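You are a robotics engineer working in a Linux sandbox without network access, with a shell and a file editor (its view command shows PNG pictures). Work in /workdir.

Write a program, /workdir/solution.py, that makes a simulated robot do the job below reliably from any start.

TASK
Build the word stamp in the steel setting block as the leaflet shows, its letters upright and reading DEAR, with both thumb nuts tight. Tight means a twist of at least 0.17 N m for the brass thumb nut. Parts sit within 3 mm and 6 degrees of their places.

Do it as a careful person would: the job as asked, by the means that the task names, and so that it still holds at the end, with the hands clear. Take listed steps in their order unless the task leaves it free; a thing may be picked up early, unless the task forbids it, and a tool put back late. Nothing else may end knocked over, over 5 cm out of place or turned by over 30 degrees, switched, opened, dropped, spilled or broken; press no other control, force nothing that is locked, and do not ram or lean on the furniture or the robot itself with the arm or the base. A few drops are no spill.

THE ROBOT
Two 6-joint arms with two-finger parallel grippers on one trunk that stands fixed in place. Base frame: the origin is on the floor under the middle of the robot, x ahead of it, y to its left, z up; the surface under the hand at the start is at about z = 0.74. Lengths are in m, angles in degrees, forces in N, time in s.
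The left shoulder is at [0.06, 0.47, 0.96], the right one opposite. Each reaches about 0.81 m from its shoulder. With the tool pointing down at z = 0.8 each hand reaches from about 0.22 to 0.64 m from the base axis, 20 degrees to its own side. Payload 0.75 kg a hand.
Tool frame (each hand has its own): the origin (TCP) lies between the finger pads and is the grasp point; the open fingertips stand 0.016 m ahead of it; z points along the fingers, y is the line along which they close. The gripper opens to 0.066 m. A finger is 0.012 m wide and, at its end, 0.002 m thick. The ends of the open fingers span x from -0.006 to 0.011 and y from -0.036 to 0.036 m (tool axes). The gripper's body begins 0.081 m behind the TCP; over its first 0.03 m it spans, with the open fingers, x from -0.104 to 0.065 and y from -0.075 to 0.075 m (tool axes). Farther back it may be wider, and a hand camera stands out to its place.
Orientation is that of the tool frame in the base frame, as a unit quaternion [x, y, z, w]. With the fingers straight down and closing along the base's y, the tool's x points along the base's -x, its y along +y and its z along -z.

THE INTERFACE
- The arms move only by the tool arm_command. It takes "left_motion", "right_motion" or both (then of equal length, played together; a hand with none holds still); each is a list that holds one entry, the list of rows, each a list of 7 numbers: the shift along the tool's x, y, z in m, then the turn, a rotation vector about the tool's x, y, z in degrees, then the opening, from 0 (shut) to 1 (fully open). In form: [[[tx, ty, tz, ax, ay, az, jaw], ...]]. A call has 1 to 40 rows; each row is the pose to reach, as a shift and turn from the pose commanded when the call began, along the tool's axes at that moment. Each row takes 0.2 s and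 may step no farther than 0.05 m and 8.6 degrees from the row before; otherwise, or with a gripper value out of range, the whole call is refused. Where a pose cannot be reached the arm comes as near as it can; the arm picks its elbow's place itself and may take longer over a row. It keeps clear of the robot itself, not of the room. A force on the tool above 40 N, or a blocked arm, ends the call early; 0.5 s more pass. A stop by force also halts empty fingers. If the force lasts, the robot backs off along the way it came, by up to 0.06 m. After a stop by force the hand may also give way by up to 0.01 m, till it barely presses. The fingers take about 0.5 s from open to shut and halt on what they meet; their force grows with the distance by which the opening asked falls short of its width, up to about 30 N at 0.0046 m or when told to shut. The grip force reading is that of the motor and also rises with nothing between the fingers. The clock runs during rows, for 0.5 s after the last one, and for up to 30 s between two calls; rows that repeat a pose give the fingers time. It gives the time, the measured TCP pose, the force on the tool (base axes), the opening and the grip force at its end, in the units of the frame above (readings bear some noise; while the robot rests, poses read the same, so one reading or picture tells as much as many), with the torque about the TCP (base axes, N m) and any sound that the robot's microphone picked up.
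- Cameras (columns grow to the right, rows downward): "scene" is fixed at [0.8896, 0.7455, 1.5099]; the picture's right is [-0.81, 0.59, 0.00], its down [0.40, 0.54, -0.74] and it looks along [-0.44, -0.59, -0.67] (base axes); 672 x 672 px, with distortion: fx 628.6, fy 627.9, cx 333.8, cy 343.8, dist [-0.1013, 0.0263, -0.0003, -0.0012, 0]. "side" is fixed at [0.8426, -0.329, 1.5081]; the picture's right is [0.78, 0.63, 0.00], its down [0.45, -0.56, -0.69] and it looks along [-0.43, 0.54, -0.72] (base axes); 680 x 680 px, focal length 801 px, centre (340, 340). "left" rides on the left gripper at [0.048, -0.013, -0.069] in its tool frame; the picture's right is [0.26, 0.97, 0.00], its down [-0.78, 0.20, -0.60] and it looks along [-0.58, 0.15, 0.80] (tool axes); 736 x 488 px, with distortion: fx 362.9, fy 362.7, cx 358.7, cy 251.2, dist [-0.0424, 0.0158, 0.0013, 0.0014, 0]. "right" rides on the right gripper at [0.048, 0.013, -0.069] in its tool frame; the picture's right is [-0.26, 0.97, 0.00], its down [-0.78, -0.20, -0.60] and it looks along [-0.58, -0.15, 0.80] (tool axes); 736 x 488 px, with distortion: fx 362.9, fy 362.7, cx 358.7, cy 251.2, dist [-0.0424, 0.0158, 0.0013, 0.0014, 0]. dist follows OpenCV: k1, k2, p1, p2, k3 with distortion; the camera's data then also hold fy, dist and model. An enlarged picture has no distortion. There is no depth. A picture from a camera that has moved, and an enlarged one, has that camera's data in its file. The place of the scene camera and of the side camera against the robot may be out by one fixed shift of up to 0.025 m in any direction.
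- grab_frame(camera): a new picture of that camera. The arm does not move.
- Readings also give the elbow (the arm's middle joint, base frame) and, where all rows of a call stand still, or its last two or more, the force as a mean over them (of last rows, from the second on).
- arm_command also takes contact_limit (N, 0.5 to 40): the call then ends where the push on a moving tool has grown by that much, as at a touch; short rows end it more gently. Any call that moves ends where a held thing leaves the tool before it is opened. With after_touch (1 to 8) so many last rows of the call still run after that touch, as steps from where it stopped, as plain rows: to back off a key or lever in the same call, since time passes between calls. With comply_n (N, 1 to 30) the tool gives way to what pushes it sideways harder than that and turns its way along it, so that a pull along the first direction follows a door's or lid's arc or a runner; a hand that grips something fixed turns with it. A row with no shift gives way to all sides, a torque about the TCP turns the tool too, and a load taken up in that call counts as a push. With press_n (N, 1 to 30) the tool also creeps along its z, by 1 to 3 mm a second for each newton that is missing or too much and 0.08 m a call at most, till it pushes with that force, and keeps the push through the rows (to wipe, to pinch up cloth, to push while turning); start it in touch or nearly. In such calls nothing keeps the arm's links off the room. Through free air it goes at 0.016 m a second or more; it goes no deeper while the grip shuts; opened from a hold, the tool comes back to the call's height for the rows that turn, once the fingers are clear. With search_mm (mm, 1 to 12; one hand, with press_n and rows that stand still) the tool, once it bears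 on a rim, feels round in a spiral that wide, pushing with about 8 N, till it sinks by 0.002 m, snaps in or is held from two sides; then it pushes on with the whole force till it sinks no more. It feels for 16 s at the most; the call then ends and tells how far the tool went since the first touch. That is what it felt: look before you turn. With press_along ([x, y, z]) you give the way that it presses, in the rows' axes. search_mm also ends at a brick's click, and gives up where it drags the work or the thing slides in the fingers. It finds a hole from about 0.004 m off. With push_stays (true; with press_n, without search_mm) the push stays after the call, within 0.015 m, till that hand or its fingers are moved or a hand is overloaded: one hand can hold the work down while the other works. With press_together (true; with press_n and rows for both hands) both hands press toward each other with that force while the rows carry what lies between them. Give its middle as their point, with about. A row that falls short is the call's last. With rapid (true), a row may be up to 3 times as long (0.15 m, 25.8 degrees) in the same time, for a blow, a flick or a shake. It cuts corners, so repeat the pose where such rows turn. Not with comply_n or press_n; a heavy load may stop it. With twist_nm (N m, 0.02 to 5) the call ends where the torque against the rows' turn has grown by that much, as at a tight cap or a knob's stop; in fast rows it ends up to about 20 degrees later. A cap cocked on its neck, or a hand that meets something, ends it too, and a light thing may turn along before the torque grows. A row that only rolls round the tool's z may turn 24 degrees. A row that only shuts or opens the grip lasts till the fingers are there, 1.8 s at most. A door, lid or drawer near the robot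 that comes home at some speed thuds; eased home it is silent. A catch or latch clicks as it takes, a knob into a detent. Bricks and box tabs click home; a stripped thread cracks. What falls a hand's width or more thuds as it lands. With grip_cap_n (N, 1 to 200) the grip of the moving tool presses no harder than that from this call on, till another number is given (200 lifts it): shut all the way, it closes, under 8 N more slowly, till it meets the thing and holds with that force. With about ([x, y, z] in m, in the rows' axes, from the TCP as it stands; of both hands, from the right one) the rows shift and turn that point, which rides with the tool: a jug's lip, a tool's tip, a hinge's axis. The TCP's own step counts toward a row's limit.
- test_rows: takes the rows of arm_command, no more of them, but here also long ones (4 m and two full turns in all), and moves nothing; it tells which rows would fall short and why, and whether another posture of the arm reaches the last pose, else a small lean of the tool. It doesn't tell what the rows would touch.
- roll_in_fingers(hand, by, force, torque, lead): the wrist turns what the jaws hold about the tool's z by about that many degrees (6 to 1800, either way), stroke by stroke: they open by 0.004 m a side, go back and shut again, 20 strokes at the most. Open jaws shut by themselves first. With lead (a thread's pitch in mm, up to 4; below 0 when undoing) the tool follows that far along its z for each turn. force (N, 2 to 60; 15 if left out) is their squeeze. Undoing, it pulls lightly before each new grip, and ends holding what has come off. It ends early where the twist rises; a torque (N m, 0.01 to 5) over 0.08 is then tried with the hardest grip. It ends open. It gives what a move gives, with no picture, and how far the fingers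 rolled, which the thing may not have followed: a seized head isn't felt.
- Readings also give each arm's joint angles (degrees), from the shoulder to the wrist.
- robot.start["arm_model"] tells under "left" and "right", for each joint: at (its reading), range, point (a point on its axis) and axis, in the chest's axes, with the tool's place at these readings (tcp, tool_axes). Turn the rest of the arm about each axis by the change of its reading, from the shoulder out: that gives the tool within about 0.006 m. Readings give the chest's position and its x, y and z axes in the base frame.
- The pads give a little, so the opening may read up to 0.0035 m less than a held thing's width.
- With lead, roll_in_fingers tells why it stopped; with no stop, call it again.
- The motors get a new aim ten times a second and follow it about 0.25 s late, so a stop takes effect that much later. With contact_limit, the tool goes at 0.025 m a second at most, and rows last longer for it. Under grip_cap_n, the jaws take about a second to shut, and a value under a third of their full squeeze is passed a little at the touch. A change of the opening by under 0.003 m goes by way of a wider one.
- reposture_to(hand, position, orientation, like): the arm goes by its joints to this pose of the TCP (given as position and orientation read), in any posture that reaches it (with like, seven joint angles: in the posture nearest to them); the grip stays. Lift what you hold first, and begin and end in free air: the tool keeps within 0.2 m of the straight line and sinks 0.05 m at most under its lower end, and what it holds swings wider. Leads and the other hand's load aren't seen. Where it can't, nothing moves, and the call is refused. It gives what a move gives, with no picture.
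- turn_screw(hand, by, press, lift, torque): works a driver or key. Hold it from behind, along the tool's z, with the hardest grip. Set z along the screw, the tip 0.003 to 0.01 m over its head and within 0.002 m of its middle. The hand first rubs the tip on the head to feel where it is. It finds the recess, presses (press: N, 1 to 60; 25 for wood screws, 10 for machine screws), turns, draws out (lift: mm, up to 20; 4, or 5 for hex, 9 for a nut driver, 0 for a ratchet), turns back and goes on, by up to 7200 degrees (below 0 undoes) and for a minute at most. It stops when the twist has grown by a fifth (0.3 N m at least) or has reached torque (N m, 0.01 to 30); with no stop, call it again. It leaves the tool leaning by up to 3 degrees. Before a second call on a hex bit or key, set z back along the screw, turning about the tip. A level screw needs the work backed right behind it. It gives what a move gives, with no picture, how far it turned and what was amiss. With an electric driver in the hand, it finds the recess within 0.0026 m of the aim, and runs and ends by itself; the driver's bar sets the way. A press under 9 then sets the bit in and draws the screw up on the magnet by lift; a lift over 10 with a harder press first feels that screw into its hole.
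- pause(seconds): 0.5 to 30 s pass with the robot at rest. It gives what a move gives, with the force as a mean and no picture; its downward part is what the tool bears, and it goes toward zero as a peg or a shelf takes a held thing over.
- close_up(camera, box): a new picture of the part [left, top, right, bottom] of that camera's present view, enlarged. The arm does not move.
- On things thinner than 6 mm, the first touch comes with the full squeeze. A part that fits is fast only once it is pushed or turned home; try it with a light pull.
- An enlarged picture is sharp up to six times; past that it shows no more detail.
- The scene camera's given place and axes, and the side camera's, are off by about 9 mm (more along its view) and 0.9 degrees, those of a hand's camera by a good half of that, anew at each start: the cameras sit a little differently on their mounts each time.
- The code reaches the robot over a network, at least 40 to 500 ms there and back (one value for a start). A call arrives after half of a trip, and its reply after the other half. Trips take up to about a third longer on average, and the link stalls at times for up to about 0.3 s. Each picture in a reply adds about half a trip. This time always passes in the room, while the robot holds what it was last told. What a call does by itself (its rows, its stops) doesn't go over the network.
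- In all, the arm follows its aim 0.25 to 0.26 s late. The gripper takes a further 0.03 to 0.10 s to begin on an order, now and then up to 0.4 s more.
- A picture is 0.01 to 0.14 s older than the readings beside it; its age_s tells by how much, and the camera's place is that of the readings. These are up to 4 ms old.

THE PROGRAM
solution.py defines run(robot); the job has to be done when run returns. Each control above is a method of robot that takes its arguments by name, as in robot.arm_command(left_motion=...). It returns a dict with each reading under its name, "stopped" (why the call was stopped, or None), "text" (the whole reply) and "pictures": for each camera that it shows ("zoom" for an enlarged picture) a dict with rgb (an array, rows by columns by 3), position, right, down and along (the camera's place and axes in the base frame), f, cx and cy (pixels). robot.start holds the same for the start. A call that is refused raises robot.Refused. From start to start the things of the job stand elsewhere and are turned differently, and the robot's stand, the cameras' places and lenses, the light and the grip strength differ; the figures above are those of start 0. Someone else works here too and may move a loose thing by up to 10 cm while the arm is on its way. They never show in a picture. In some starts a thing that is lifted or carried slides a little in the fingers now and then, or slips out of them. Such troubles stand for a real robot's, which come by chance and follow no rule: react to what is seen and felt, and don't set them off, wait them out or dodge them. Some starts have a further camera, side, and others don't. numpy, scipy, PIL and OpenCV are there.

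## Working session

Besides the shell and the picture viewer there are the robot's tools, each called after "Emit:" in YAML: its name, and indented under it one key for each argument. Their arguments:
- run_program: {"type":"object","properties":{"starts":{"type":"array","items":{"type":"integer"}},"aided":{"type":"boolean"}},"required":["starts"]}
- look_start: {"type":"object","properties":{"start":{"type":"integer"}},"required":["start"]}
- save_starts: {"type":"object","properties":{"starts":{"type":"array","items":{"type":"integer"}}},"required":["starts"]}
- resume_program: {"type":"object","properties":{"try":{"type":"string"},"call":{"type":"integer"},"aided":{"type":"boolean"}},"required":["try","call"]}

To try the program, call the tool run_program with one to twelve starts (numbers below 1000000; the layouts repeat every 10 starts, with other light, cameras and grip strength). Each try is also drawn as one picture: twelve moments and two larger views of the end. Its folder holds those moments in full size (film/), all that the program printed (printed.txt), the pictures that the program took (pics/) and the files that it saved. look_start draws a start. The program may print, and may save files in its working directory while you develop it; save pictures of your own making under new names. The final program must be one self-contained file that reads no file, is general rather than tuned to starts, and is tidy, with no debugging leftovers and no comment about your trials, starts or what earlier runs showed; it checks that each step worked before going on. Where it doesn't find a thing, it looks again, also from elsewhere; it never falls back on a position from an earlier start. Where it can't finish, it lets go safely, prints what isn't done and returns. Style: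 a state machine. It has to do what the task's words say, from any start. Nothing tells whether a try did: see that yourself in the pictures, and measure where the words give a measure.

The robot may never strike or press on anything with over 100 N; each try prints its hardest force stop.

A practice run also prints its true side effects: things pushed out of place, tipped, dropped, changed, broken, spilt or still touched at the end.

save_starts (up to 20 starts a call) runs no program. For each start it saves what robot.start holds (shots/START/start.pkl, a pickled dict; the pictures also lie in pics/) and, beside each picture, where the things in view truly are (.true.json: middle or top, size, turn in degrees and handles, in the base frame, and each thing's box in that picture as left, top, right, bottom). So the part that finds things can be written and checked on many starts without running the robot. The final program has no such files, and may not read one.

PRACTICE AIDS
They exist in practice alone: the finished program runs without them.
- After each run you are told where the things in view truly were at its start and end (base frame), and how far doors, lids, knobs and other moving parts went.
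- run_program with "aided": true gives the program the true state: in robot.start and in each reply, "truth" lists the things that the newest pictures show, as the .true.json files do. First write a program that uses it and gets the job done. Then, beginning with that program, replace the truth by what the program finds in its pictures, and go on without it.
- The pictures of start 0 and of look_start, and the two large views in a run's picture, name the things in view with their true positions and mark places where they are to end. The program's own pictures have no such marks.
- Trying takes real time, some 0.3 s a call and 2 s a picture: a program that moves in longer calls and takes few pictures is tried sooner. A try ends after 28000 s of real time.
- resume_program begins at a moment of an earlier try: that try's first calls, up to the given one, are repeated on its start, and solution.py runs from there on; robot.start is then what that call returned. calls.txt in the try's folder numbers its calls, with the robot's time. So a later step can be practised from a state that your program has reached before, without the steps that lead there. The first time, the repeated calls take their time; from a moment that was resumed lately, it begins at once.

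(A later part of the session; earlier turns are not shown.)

```bash
cd /workdir
grep -n "==\|sight second\|find second\|examined\|TROUBLE\|look v\|  move" runs/044_start122/log.txt | sed -n '/TOPPLE/,$p;' | head -5; grep -n "posture 2" runs/044_start122/log.txt | head -3; n=$(grep -n "posture 2" runs/044_start122/log.txt | head -1 | cut -d: -f1); sed -n "$((n-3)),$((n+60))p" runs/044_start122/log.txt | cut -c1-200
```

```text
154:     find first nut True posture 2 0.70,0.67 table [323.46  -9.6    0.    -0.    -0.    -0.  ]
163:     find first nut False posture 2
276:     find second nut True posture 2 0.81,0.80 table [381.9  -76.24  -0.     0.    -0.     0.  ]
   #69 t211 r arm_ xyz [247.3 -10.3 861.3] F [0.43 1.15 1.35] w 65.5 g 0 
  look v070 right
      surprise first nut 40
     find first nut True posture 2 0.70,0.67 table [323.46  -9.6    0.    -0.    -0.    -0.  ]
     examined first nut True 2
== CHOOSE first nut at 70 cpu 60
      sits first nut False table [323.46  -9.6    0.    -0.    -0.    -0.  ]
  move first nut right hold [ -0.   -11.46  15.68 -90.    38.  ] -> table [ 320.      7.39   12.31    0.    115.7  -137.89]
== PICK first nut at 70 cpu 60
   #71 t220 r arm_ xyz [327.6 -20.4 819.3] F [ 3.77  3.66 -2.86] w 65.5 g 0 
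  look v072 right
     sight first nut NO 0.61,0.61/0.88 moved [-3.18  0.62 -0.08  0.03  0.03  0.  ]
     find first nut False posture 2
!! TROUBLE the first nut is not where it was
>> PICK the first nut is not where it was
== RECOVER first nut at 72 cpu 63
   #73 t225 r arm_ xyz [327.4 -20.6 819.8] F [ 2.65  2.66 -2.27] w 65.5 g 0 
   #74 t227 r arm_ xyz [327.5 -20.6 870. ] F [-0.11  0.49 -2.47] w 65.5 g 0 
   #75 t228 r arm_ xyz [327.5 -20.5 870.4] F [ 0.5   1.08 -2.71] w 65.5 g 0 
   #76 t230 r repo xyz [327.2 -20.2 870.7] F [-0.8  0.2  0.3] w 65.5 g 0 
== SURVEY first nut at 76 cpu 63
   #77 t236 r arm_ xyz [206.2 -10.6 930.2] F [-1.72 -5.11 -0.8 ] w 65.5 g 0 
  look v078 right
     find first nut True 0.94,0.91 table [320.77  -9.33   0.     0.    -0.    -0.  ]
   #79 t246 r arm_ xyz [247.2  -6.8 866.2] F [0.22 0.4  1.54] w 65.5 g 0 
  look v080 right
     find first nut True 0.76,0.73 table [320.58  -9.31   0.     0.    -0.01  -0.01]
     examined first nut True 0
>> RIGHTED first nut 0 [320.58  -9.31 739.52   0.    -0.01  -0.01] tries 2
>> TOPPLE second nut 31 second nut right hold [  -5.42   -9.39   17.39 -120.     38.  ] -> table [368.58 -84.95  11.62 -86.54 -23.19  72.88]
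   #81 t257 r arm_ xyz [ 387.7 -136.9  818.6] F [ 2.78  1.83 -2.97] w 65.5 g 0 
  look v082 right
     sight second nut ok 0.92,0.91/0.91 moved [ 0.23 -0.11 -0.18  0.02  0.01 -0.01]
      -> second nut on table [ 388.79 -126.31   -0.01   -0.01    0.01   -0.15] chi 1
   #83 t261 r arm_ xyz [ 390.7 -139.9  778.1] F [-1.8  -1.99  2.17] w 36.2 g 0 
  look v084 right
     sight second nut ok 0.81,0.80/0.89 moved [ 0.07 -0.15 -0.09  0.02  0.03 -0.04]
      -> second nut on table [ 388.84 -126.33   -0.01   -0.01    0.01   -0.19] chi 0
   #85 t264 r arm_ xyz [ 390.1 -140.   764.6] F [-0.81 -0.61  2.13] w 36.2 g 0 
      off right [-0.4   1.27 -4.97] [ 0.3   0.06 -0.09]
      trim [ 3.75  1.2  -3.54]
   #86 t266 r arm_ xyz [ 391.4 -135.7  767.1] F [-0.3 -0.9  1.7] w 36.2 g 0 
      off right [-1.46 -3.17 -7.4 ] [-0.92  0.78 -0.39]
      trim [ 0.43 -0.48 -0.21]
   #87 t268 r arm_ xyz [ 392.2 -137.   766.1] F [-2.1 -0.8  1.5] w 36.2 g 0 
      off right [-2.32 -1.89 -6.44] [-0.63  0.71  0.13]
      off right [-2.32 -1.89 -6.44] [-0.63  0.71  0.13]
   #88 t269 r arm_ xyz [ 391.  -136.8  764.5] F [-2.17 -1.82  1.55] w 36.2 g 0 
      off right [-1.11 -2.03 -4.82] [-0.65  0.32  0.01]
   #89 t271 r arm_ xyz [ 391.2 -137.1  763.2] F [-0.91 -1.07  2.08] w 36.2 g 0 
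      off right [-1.3  -1.75 -3.54] [-0.54  0.34  0.09]
   #90 t272 r arm_ xyz [ 390.7 -137.4  761.7] F [-0.96 -0.8   1.58] w 36.2 g 0 
      off right [-0.79 -1.44 -2.04] [-0.49  0.24  0.07]
   #91 t274 r arm_ xyz [ 390.6 -137.8  760.6] F [-0.59 -0.35  1.66] w 36.2 g 0 
      off right [-0.67 -1.04 -0.94] [-0.47  0.25 -0.03]
   #92 t276 r arm_ xyz [ 390.2 -137.6  760.4] F [-1.07 -0.71  2.63] w 23.5 g 28 
   #93 t285 r arm_ xyz [348.3 -82.9 797.9] F [0.45 0.8  1.1 ] w 23.5 g 28 
  look v094 right
     sight second nut ok 0.82,0.82/0.68 moved [ 0.13  1.37 -0.93  3.25 -0.49  0.02]
      -> second nut on right [ -3.25  -0.41  21.14 135.18  78.03  45.36] chi 9
   #95 t288 r arm_ xyz [351.3 -82.5 764.9] F [-1.24 -3.26  1.48] w 23.5 g 28 
      off second nut [ 0.74  0.79 -3.52] [-0.03 -0.32  0.23]
   #96 t290 r arm_ xyz [350.9 -82.9 761.4] F [-1.56 -3.1   1.28] w 23.5 g 28 
      off second nut [ 1.14  1.19 -0.  ] [ 0.12 -0.36  0.16]
```

```bash
cd /workdir && n=$(grep -n "TOPPLE second" runs/044_start150/log.txt | head -1 | cut -d: -f1); sed -n "$((n)),\$p" runs/044_start150/log.txt | cut -c1-200 | head -70
```

```text
>> TOPPLE second nut 7 second nut right hold [  0.   -10.85  17.39 -90.    38.  ] -> table [ 270.1  -100.     11.62  -63.35   63.35  -72.88]
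   #91 t331 r arm_ xyz [299.   69.7 821.1] F [-0.11 -0.24  1.65] w 66.3 g 0 
  look v092 right
     sight second nut NO 0.67,0.59/0.91 moved [ 0.24 -0.34 -0.05  0.01 -0.05 -0.04]
     find second nut False
!! TROUBLE the second nut is not where it was
>> FAILED 1 the second nut is not where it was
== RECOVER second nut at 92 cpu 119
   #93 t335 r arm_ xyz [298.7  69.4 820.4] F [-0.2  -0.64  1.58] w 66.3 g 0 
   #94 t337 r arm_ xyz [297.4  68.5 868. ] F [ 0.03  0.1  -3.1 ] w 66.3 g 0 
   #95 t338 r arm_ xyz [297.6  68.6 868.8] F [ 0.43  0.61 -3.2 ] w 66.3 g 0 
   #96 t339 r repo xyz [297.5  68.9 869.1] F [-0.1  0.2  0.5] w 66.3 g 0 
== SURVEY second nut at 96 cpu 119
   #97 t346 r arm_ xyz [174.3  79.4 933.8] F [-2.26 -8.71 -1.47] w 66.3 g 0 
  look v098 right
     find second nut True 0.82,0.80 table [290.43  83.85   0.    -0.    -0.    -0.  ]
   #99 t354 r arm_ xyz [216.5  81.2 862. ] F [-0.47 -0.76  1.1 ] w 66.3 g 0 
  look v100 right
     find second nut True 0.64,0.62 table [290.61  83.93   0.01  -0.    -0.01  -0.02]
     examined second nut True 0
>> TOPPLE handle 12 handle right hold [-0.   -4.01 54.8  90.   40.  ] -> table [ 400.    -37.69   13.52   -0.   -109.58  142.8 ]
   #101 t366 r arm_ xyz [502.  -70.  865.2] F [-4.18 -2.01  0.81] w 66.3 g 0 
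  look v102 right
     sight letter D NO 0.57,0.49/0.53 moved [-0.25  0.07  0.1  -0.02  0.01 -1.38]
     sight letter A NO 0.62,0.49/0.78 moved [-0.11 -0.11 -0.02  0.01  0.01  0.03]
     sight letter A NO 0.67,0.60/0.78 moved [ 2.02 -6.22 -0.1   0.    0.    1.28]
     find letter A False
     sight handle NO 0.50,0.41/0.21 moved [-0.34  1.51  0.12 -0.07 -0.03 -2.32]
     find handle False
!! TROUBLE the handle is not where it was
>> FAILED 2 the handle is not where it was
== RECOVER handle at 102 cpu 133
   #103 t372 r arm_ xyz [502.4 -69.9 865. ] F [-3.09 -1.57  0.51] w 66.3 g 0 
   #104 t374 r arm_ xyz [501.1 -71.9 911.5] F [ 0.88  0.52 -2.46] w 66.3 g 0 
   #105 t376 r arm_ xyz [501.1 -71.6 912. ] F [ 0.97  0.64 -2.56] w 66.3 g 0 
   #106 t376 r repo xyz [501.4 -72.5 911.7] F [0.  0.1 0.4] w 66.3 g 0 
== SURVEY handle at 106 cpu 133
   #107 t384 r arm_ xyz [376.7 -65.8 928.2] F [ 2.51  2.68 -1.51] w 66.3 g 0 
  look v108 right
     find handle True 0.88,0.86 table [494.   -63.27   0.     0.01  -0.    16.26]
   #109 t407 r arm_ xyz [423.5 -85.4 863.3] F [-2.45 -2.12  0.53] w 66.3 g 0 
  look v110 right
     find handle True 0.92,0.86 table [493.96 -63.29   0.     0.04  -0.01  16.4 ]
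     examined handle True 0
== RETREAT handle at 110 cpu 162
   #111 t422 r arm_ xyz [ 275.4 -335.5 1073.9] F [2.87 1.81 1.03] w 66.3 g 0 
```

```bash
cd /workdir; wc -l src/*.py
```

```text
   194 src/a_geom.py
   247 src/b_vision.py
    52 src/c_kin.py
   273 src/d_parts.py
   143 src/e_belief.py
   204 src/f_eyes.py
   178 src/g_arm.py
   239 src/h_plan.py
   423 src/i_skills.py
   338 src/j_job.py
  2291 total
```

```bash
cd /workdir; cat src/a_*.py src/b_*.py
```

```text
import copy
import enum
import itertools

import cv2
import numpy as np
from scipy.spatial import ConvexHull
from scipy.spatial.transform import Rotation

MM = 1e-3
UP = np.array([0.0, 0.0, 1.0])


# ---------------------------------------------------------------- geometry

def pose(rot=None, at=(0, 0, 0)):
    out = np.eye(4)
    if rot is not None:
        out[:3, :3] = rot
    out[:3, 3] = at
    return out


def shift(x=0.0, y=0.0, z=0.0):
    return pose(None, (x, y, z))


def rotation(vector):
    return cv2.Rodrigues(np.asarray(vector, float))[0]


def rotvec(rot):
    return Rotation.from_matrix(rot[:3, :3]).as_rotvec()


def turn(axis, degrees):
    return pose(rotation(np.eye(3)['xyz'.index(axis)] * np.radians(degrees)))


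def inv(t):
    return pose(t[:3, :3].T, -t[:3, :3].T @ t[:3, 3])


def apply(t, points):
    return np.asarray(points, float) @ t[:3, :3].T + t[:3, 3]


def unit(v):
    v = np.asarray(v, float)
    return v / np.maximum(np.linalg.norm(v, axis=-1, keepdims=True), 1e-12)


def wrap(degrees, period=360.0):
    return (degrees + period / 2) % period - period / 2


def yaw_of(t):
    return np.degrees(np.arctan2(t[1, 0] - t[0, 1], t[0, 0] + t[1, 1]))


def angle_between(a, b):
    return np.degrees(np.arccos(np.clip(unit(a) @ unit(b), -1, 1)))


def step_of(t):
    """A pose as six numbers: shift and rotation vector."""
    return np.r_[t[:3, 3], rotvec(t)]


def pose_of(step):
    return pose(rotation(step[3:]), step[:3])


def adjoint(t):
    """Carries a small shift and turn from the frame t into the frame that t is given in."""
    rot = t[:3, :3]
    return np.block([[rot, np.cross(t[:3, 3], rot.T).T], [np.zeros((3, 3)), rot]])


def spread(mm, degrees):
    """The covariance of a pose from its standard errors along and about the three axes."""
    return np.diag(np.r_[np.ones(3) * mm * MM, np.ones(3) * np.radians(degrees)] ** 2)


class Solid:
    """A convex body."""

    BEVELS = unit([d for d in itertools.product((-2, -1, 0, 1, 2), repeat=3) if 2 in np.abs(d)])

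    def __init__(self, points):
        self.points = np.asarray(points, float)
        self.low, self.high = self.points.min(axis=0), self.points.max(axis=0)
        self.planes = np.unique(np.round(ConvexHull(self.points).equations, 6), axis=0)
        self.fence = np.vstack([self.planes, np.c_[self.BEVELS, -(self.points @ self.BEVELS.T).max(axis=0)]])

    def distance(self, points):
        return (points @ self.fence[:, :3].T + self.fence[:, 3]).max(axis=-1)

    def skin(self, spacing):
        """Points all over the surface."""
        points = []
        for a, b, c in self.points[ConvexHull(self.points).simplices]:
            n = int(np.linalg.norm([b - a, c - b, a - c], axis=1).max() / spacing) + 1
            points += [a + ((b - a) * i + (c - a) * j) / n for i in range(n + 1) for j in range(n + 1 - i)]
        points = np.array(points)
        return np.vstack([self.points, points[np.unique(np.round(points / spacing), axis=0, return_index=True)[1]]])

    def hides(self, eye, points, margin):
        """Which of the points lie behind the body, grown by margin, as seen from eye."""
        at_eye = self.planes[:, :3] @ eye + self.planes[:, 3] - margin
        rate = self.planes[:, :3] @ (points - eye).T + 1e-12
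        cross = -at_eye[:, None] / rate
        return np.where(rate < 0, cross, 0).max(axis=0) < np.where(rate > 0, np.minimum(cross, 1), 1).min(axis=0)


def hull(points):
    return Solid(np.array(points, float) * MM)


def box(x0, x1, y0, y1, z0, z1):
    return hull(list(itertools.product((x0, x1), (y0, y1), (z0, z1))))


def drum(x, *rings):
    """An upright round body at x through rings (z, radius)."""
    around = np.linspace(0, 2 * np.pi, 12, endpoint=False)
    return hull([(x + r * np.cos(a), r * np.sin(a), z) for z, r in rings for a in around])


def outline(corners, z):
    """The closed chain of edges through corners (x, y) at height z."""
    points = [(x, y, z) for x, y in corners]
    return [(points[i - 1], points[i]) for i in range(len(points))]


def rectangle(length, width, z, x=0.0):
    return outline([(x + i * length / 2, j * width / 2) for i, j in ((-1, -1), (1, -1), (1, 1), (-1, 1))], z)


def uprights(length, width, z0, z1):
    return [((i * length / 2, j * width / 2, z0), (i * length / 2, j * width / 2, z1))
            for i in (-1, 1) for j in (-1, 1)]


class Shape:
    """What a camera can see of a part, given in mm, with the origin in the middle of its foot.

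    lines: straight edges; rings: level circles (x, z, radius); rods: upright round bodies whose
    flanks show (x, radius, z0, z1); balls: (z, radius); solids: convex bodies that hide edges.
    """

    def __init__(self, lines=(), rings=(), rods=(), balls=(), solids=()):
        self.lines = np.array(lines, float).reshape(-1, 2, 3) * MM
        self.rings, self.rods, self.balls = (np.array(v, float) * MM for v in (rings, rods, balls))
        self.solids = list(solids)

    def pieces(self, eye, length):
        """The edges as seen from eye, cut into pieces of about this length: middles and half spans."""
        lines = list(self.lines)
        for x, radius, z0, z1 in self.rods:
            toward = eye[:2] - (x, 0)
            opening = np.arccos(min(1.0, radius / max(np.linalg.norm(toward), 1e-9)))
            for a in np.arctan2(toward[1], toward[0]) + np.array([opening, -opening]):
                lines.append(np.array([(x + radius * np.cos(a), radius * np.sin(a), z) for z in (z0, z1)]))
        circles = [(np.array([x, 0, z]), radius, np.eye(3)[0], np.eye(3)[1]) for x, z, radius in self.rings]
        for z, radius in self.balls:
            toward = eye - (0, 0, z)
            sine = radius / np.linalg.norm(toward)
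            across = unit(np.cross(toward, (0.3, 0.9, 0.1)))
            circles.append(((0, 0, z) + toward * sine ** 2, radius * np.sqrt(1 - sine ** 2),
                            across, np.cross(unit(toward), across)))
        middles, spans = [], []
        for a, b in lines:
            count = max(1, int(round(np.linalg.norm(b - a) / length)))
            middles.append(a + (b - a) * ((np.arange(count) + 0.5) / count)[:, None])
            spans.append(np.tile((b - a) / count * 0.36, (count, 1)))
        for centre, radius, e1, e2 in circles:
            count = max(10, int(round(2 * np.pi * radius / length)))
            a = np.linspace(0, 2 * np.pi, count, endpoint=False)[:, None]
            middles.append(centre + radius * (np.cos(a) * e1 + np.sin(a) * e2))
            spans.append(radius * min(0.12, 2.2 / count) * (np.cos(a) * e2 - np.sin(a) * e1))
        return np.vstack(middles), np.vstack(spans)


class Toppled:
    """A shape turned about x so that its top falls toward y, with its point at height middle (mm) over the origin."""

    def __init__(self, shape, angle, middle, height):
        self.shape, self.lie = shape, shift(z=height * MM) @ turn('x', -angle) @ shift(z=-middle * MM)
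        self.solids = [Solid(apply(self.lie, solid.points)) for solid in shape.solids]

    def pieces(self, eye, length):
        middles, spans = self.shape.pieces(apply(inv(self.lie), eye), length)
        return apply(self.lie, middles), spans @ self.lie[:3, :3].T


# ---------------------------------------------------------------- pictures and edge fitting

class Picture:
    """One picture with its lens. Points are given in the camera's own frame."""

    def __init__(self, data):
        self.rgb = np.asarray(data['rgb'], np.float32)
        self.height, self.width = self.rgb.shape[:2]
        self.f = np.array([data['f'], data.get('fy', data['f'])], float)
        self.centre = np.array([data['cx'], data['cy']], float) - 0.5
        self.dist = np.array(data.get('dist', np.zeros(5)), float)
        axes = np.array([data['right'], data['down'], data['along']], float).T
        self.given = pose(Rotation.from_matrix(axes).as_matrix(), data['position'])
        self.smooth = cv2.GaussianBlur(self.rgb, (0, 0), 0.6)

    def pixels(self, points):
        depth = np.maximum(points[..., 2], 1e-4)
        x, y = points[..., 0] / depth, points[..., 1] / depth
        k1, k2, p1, p2, k3 = self.dist.tolist()
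        r2 = np.minimum(x * x + y * y, 2.5)
        gain = 1 + r2 * (k1 + r2 * (k2 + r2 * k3))
        u = x * gain + 2 * p1 * x * y + p2 * (r2 + 2 * x * x)
        v = y * gain + 2 * p2 * x * y + p1 * (r2 + 2 * y * y)
        return np.stack([u, v], axis=-1) * self.f + self.centre

    def rays(self, pixels):
        lens = np.array([[self.f[0], 0, self.centre[0]], [0, self.f[1], self.centre[1]], [0, 0, 1]])
        flat = cv2.undistortPoints(np.asarray(pixels, float).reshape(-1, 1, 2), lens, self.dist)[:, 0]
        return np.c_[flat, np.ones(len(flat))]

    def inside(self, pixels, margin=3):
        u, v = pixels[..., 0], pixels[..., 1]
        return (u > margin) & (u < self.width - 1 - margin) & (v > margin) & (v < self.height - 1 - margin)

    def sample(self, pixels, image=None):
        grid = np.asarray(pixels, np.float32)
        flat = grid.reshape(grid.shape[0], -1, 2)
        image = self.smooth if image is None else image
        out = cv2.remap(image, flat, None, cv2.INTER_LINEAR, borderMode=cv2.BORDER_REPLICATE)
        return out.reshape(grid.shape[:-1] + image.shape[2:])


def directions(image, blur):
    """For each pixel the direction of its edge as a doubled angle, of length 1 on a clear edge."""
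    soft = cv2.GaussianBlur(image, (0, 0), max(0.6, blur / 2))
    add = np.ones((1, 3))
    gain = (max(1.0, blur / 1.5) / 4 / (25 + 0.12 * cv2.transform(soft, add))) ** 2
    gx, gy = cv2.Sobel(soft, -1, 1, 0), cv2.Sobel(soft, -1, 0, 1)
    xx, yy, xy = (cv2.transform(a * b, add) * gain for a, b in ((gx, gx), (gy, gy), (gx, gy)))
    total = xx + yy + 0.04
    return cv2.GaussianBlur(cv2.merge([(xx - yy) / total, 2 * xy / total]), (0, 0), blur)


def doubled(along):
    """The doubled angle of the normal to edges that run along these directions."""
    t = unit(along)
    return np.c_[t[:, 1] ** 2 - t[:, 0] ** 2, -2 * t[:, 0] * t[:, 1]]


def unhidden(points, bodies):
    """Which points (camera frame) are behind none of bodies: (solids, pose in the camera, margin)."""
    seen = points[:, 2] > 0.01
    for solids, place, margin in bodies:
        back = inv(place)
        local = apply(back, points)
        for solid in solids:
            seen &= ~solid.hides(back[:3, 3], local, margin)
    return seen


class Edges:
    """The visible edge pieces of a shape at a guessed pose, and the steps in the picture near each."""

    def __init__(self, picture, shape, place, others, reach, piece_px=11):
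        self.picture = picture
        eye = inv(place)[:3, 3]
        length = np.clip(piece_px * np.linalg.norm(eye - (0, 0, 0.015)) / picture.f[0], 1.5 * MM, 8 * MM)
        middles, spans = shape.pieces(eye, length)
        facing = unhidden(apply(place, middles), [(shape.solids, place, -0.3 * MM)])
        self.possible = facing.sum()
        ends = [apply(place, middles + k * spans) for k in (-1, 1)]
        first, last = picture.pixels(ends[0]), picture.pixels(ends[1])
        keep = picture.inside(first) & picture.inside(last) & (np.linalg.norm(last - first, axis=1) > 1.5)
        keep &= facing & unhidden(ends[0], others) & unhidden(ends[1], others)
        self.points = middles[keep]
        self.count, self.extent = len(self.points), len(self.points) * length
        if not self.count:
            return
        self.origin = picture.pixels(apply(place, self.points))
        self.half = half = (last - first)[keep] / 2
        self.normal = unit(half[:, ::-1] * (1, -1))
        self.offsets = np.arange(-reach, reach + 0.25, 0.5)
        wide = np.arange(-reach - 1, reach + 1.25, 0.5)
        grid = (self.origin[:, None, None] + wide[None, :, None, None] * self.normal[:, None, None]
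                + np.linspace(-1, 1, 7)[None, None, :, None] * half[:, None, None])
        profile = picture.sample(grid).mean(axis=2)
        step = np.linalg.norm(profile[:, 4:] - profile[:, :-4], axis=2)
        self.step = step / (25 + 0.35 * (profile[:, 4:] + profile[:, :-4]).mean(axis=2) / 2)
        middle, before, after = self.step[:, 1:-1], self.step[:, :-2], self.step[:, 2:]
        peak = (middle > before) & (middle >= after) & (middle > 0.08)
        self.strength = np.where(peak, middle / (middle + 0.35), 0)
        bend = np.minimum(before - 2 * middle + after, -1e-6)
        self.peaks = self.offsets[1:-1] + 0.5 * np.clip(0.5 * (before - after) / bend, -1, 1)

    def moved(self, points):
        """How far along their normals the pieces lie from where they were sought (camera frame)."""
        return ((self.picture.pixels(points) - self.origin) * self.normal).sum(axis=-1)

    def rates(self, place):
        """Pixels along the normals for each of the six small moves of the shape in its own frame."""
        now = self.moved(apply(place, self.points))
        return np.stack([(self.moved(apply(place @ pose_of(d), self.points)) - now) / 1e-5
                         for d in np.eye(6) * 1e-5], axis=1), now

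    def match(self, now, sigma):
        """For each piece the way to the likeliest step in the picture, and its weight."""
        gap = self.peaks - now[:, None]
        score = self.strength / (1 + (gap / sigma) ** 2) ** 2
        best = score.argmax(axis=1)
        rows = np.arange(self.count)
        return gap[rows, best], score[rows, best]


def hunt(picture, shape, place, cov, others):
    """The pose near place whose edges lie best on the picture's, from a cloud of tries that shrinks."""
    edges = Edges(picture, shape, place, others, 2, piece_px=9)
    if edges.count < 8:
        return place
    pick = np.linspace(0, edges.count - 1, min(edges.count, 140)).astype(int)
    points, normals, origin = edges.points[pick], doubled(edges.half[pick]), edges.origin[pick]
    root = np.linalg.cholesky(cov)
    levers = np.array([((d[:3] + np.cross(d[3:], points)) @ place[:3, :3].T).ravel() for d in np.eye(6)])

    def project(tries):
        moved = (tries @ root.T @ levers).reshape(len(tries), -1, 3) + apply(place, points)
        return picture.pixels(moved.astype(np.float32))

    random = np.random.default_rng(0)
    tries = np.vstack([np.zeros(6), random.standard_normal((3000, 6)) * 1.3])
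    scatter = np.sqrt(((project(tries[:100]) - origin) ** 2).sum(axis=2).mean())
    width = 1.3
    while scatter > 2.5:
        field = directions(picture.rgb, min(max(1.0, scatter / 6), 6.0))
        pixels = project(tries)
        found = picture.sample(pixels, field) * picture.inside(pixels)[..., None]
        score = found.reshape(len(tries), -1) @ normals.ravel() / len(points)
        best = tries[np.argsort(0.002 * (tries ** 2).sum(axis=1) - score)[:30]]
        scatter, width = scatter / 2.2, width / 2.2
        tries = np.vstack([best, np.repeat(best, 50, axis=0) + random.standard_normal((1500, 6)) * width])
    return place @ pose_of(root @ tries[0])


class Sight:
    """The pose of a shape in a picture, fitted to its edges from start under a prior (place, cov).

    extent is the length of its visible edges and score the share of them that were found; weakest is that share
    among the edges along it or among those across it, whichever is less. The picture alone asks for the move d
    from self.place that makes d'.info.d / 2 - pull.d smallest.
    """

    def __init__(self, picture, shape, place, cov, start, others):
        self.place, self.score, self.weakest = start, 0.0, 0.0
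        firmness = np.linalg.inv(cov)
        for reach, sigma in ((9, 3.5), (6, 2.0), (4, 1.0), (3, 0.8)):
            edges = Edges(picture, shape, self.place, others, reach)
            if edges.count < 8:
                return
            rates, now = edges.rates(self.place)
            off, move = step_of(inv(place) @ self.place), np.zeros(6)
            for _ in range(5):
                gap, weight = edges.match(now + rates @ move, sigma)
                self.info = rates.T @ (rates * weight[:, None]) * 3
                ask = rates.T @ (weight * gap) * 3 - firmness @ (off + move)
                move += np.linalg.solve(self.info + firmness, ask)
            self.place = self.place @ pose_of(move)
        self.pull = firmness @ (off + move)
        found, across = (np.abs(gap) < 1.2) & (weight > 0.1), unit(rates[:, :2]) ** 2
        self.score, self.extent = found.mean(), edges.extent
        self.weakest = ((found @ across + 3 * self.score) / (across.sum(axis=0) + 3)).min()


def level_grid(picture, table, xs, ys, level):
    """A grid at this level over the plane table: its points (camera frame), their pixels and which of them show."""
    grid = apply(table, np.dstack([*np.meshgrid(xs, ys), np.full((len(ys), len(xs)), level)]))
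    pixels = picture.pixels(grid)
    return grid, pixels, picture.inside(pixels) & (grid[..., 2] > 0.4 * np.linalg.norm(grid, axis=2))


def peaks(response, least, apart):
    """The rows and columns of the peaks over least, the highest first and so many cells apart."""
    while response.max() > least:
        row, column = np.unravel_index(response.argmax(), response.shape)
        yield row, column
        cv2.circle(response, (int(column), int(row)), int(apart), 0, -1)


def scan_edges(picture, look, table, bounds, others, keep):
    """Likely poses (camera frame) of a part that stands on the plane table, within bounds of it.

    The picture is laid flat at the height of the part's face, and the face's edges are tried there.
    """
    grain = look.grain * MM
    middles, spans = look.shape.pieces(UP, grain)
    flat = (np.abs(middles[:, 2] - look.face * MM) < 1.5 * MM) & (spans[:, 2] == 0)
    middles, spans = middles[flat, :2] / grain, spans[flat, :2]
    half = int(np.linalg.norm(middles, axis=1).max()) + 2
    xs, ys = (np.arange(low - half * grain, high + half * grain, grain) for low, high in bounds)
    grid, pixels, seen = level_grid(picture, table, xs, ys, look.face * MM)
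    sparse = grid[::4, ::4]
    free = unhidden(sparse.reshape(-1, 3), others).reshape(sparse.shape[:2]).astype(np.uint8)
    seen &= cv2.resize(cv2.erode(free, None), None, fx=4, fy=4)[:len(ys), :len(xs)] > 0
    if not seen.any():
        return []
    rows, columns = np.nonzero(seen)
    top, left = max(rows.min() - 2 * half, 0), max(columns.min() - 2 * half, 0)
    crop = np.s_[top:rows.max() + 2 * half + 1, left:columns.max() + 2 * half + 1]
    shrink = grain * picture.f[0] / np.median(np.linalg.norm(grid[seen], axis=1))
    source = cv2.GaussianBlur(picture.rgb, (0, 0), max(0.3, 0.4 * shrink))
    field = directions(picture.sample(pixels[crop], source), 0.8) * seen[crop][..., None]
    best = best_yaw = None
    for yaw in look.yaws:
        rot = turn('z', yaw)[:2, :2]
        cells = np.rint(middles @ rot.T).astype(int) + half
        stencil = np.zeros((2 * half + 1, 2 * half + 1, 2), np.float32)
        np.add.at(stencil, (cells[:, 1], cells[:, 0]), doubled(spans @ rot.T))
        response = cv2.matchTemplate(field, stencil, cv2.TM_CCORR) / len(cells)
        if best is None:
            best, best_yaw = response, np.zeros(response.shape)
        best_yaw[response > best] = yaw
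        best = np.maximum(best, response)
    return [table @ shift(xs[left + column + half], ys[top + row + half]) @ turn('z', best_yaw[row, column])
            for row, column in itertools.islice(peaks(best, look.faintest, 0.012 / grain), keep)]


def scan_colours(picture, look, table, bounds, others, keep):
    """Likely poses of a toppled part, which has no level face: all its turns, at patches of its colour and size."""
    cell, middle = 2 * MM, look.spots.mean(axis=0)
    xs, ys = (np.arange(low - look.size / 2, high + look.size / 2, cell) for low, high in bounds)
    grid, pixels, seen = level_grid(picture, table, xs, ys, middle[2])
    seen &= look.hue(picture.sample(pixels))
    seen[seen] = unhidden(grid[seen], others)
    narrow, wide = (cv2.GaussianBlur(np.float32(seen), (0, 0), share * look.size / cell) for share in (0.2, 0.6))
    return [table @ shift(xs[column], ys[row]) @ turn('z', yaw) @ shift(*-middle[:2])
            for row, column in itertools.islice(peaks(narrow - wide, look.faintest, look.size / cell), 2 * keep)
            for yaw in look.yaws]
```

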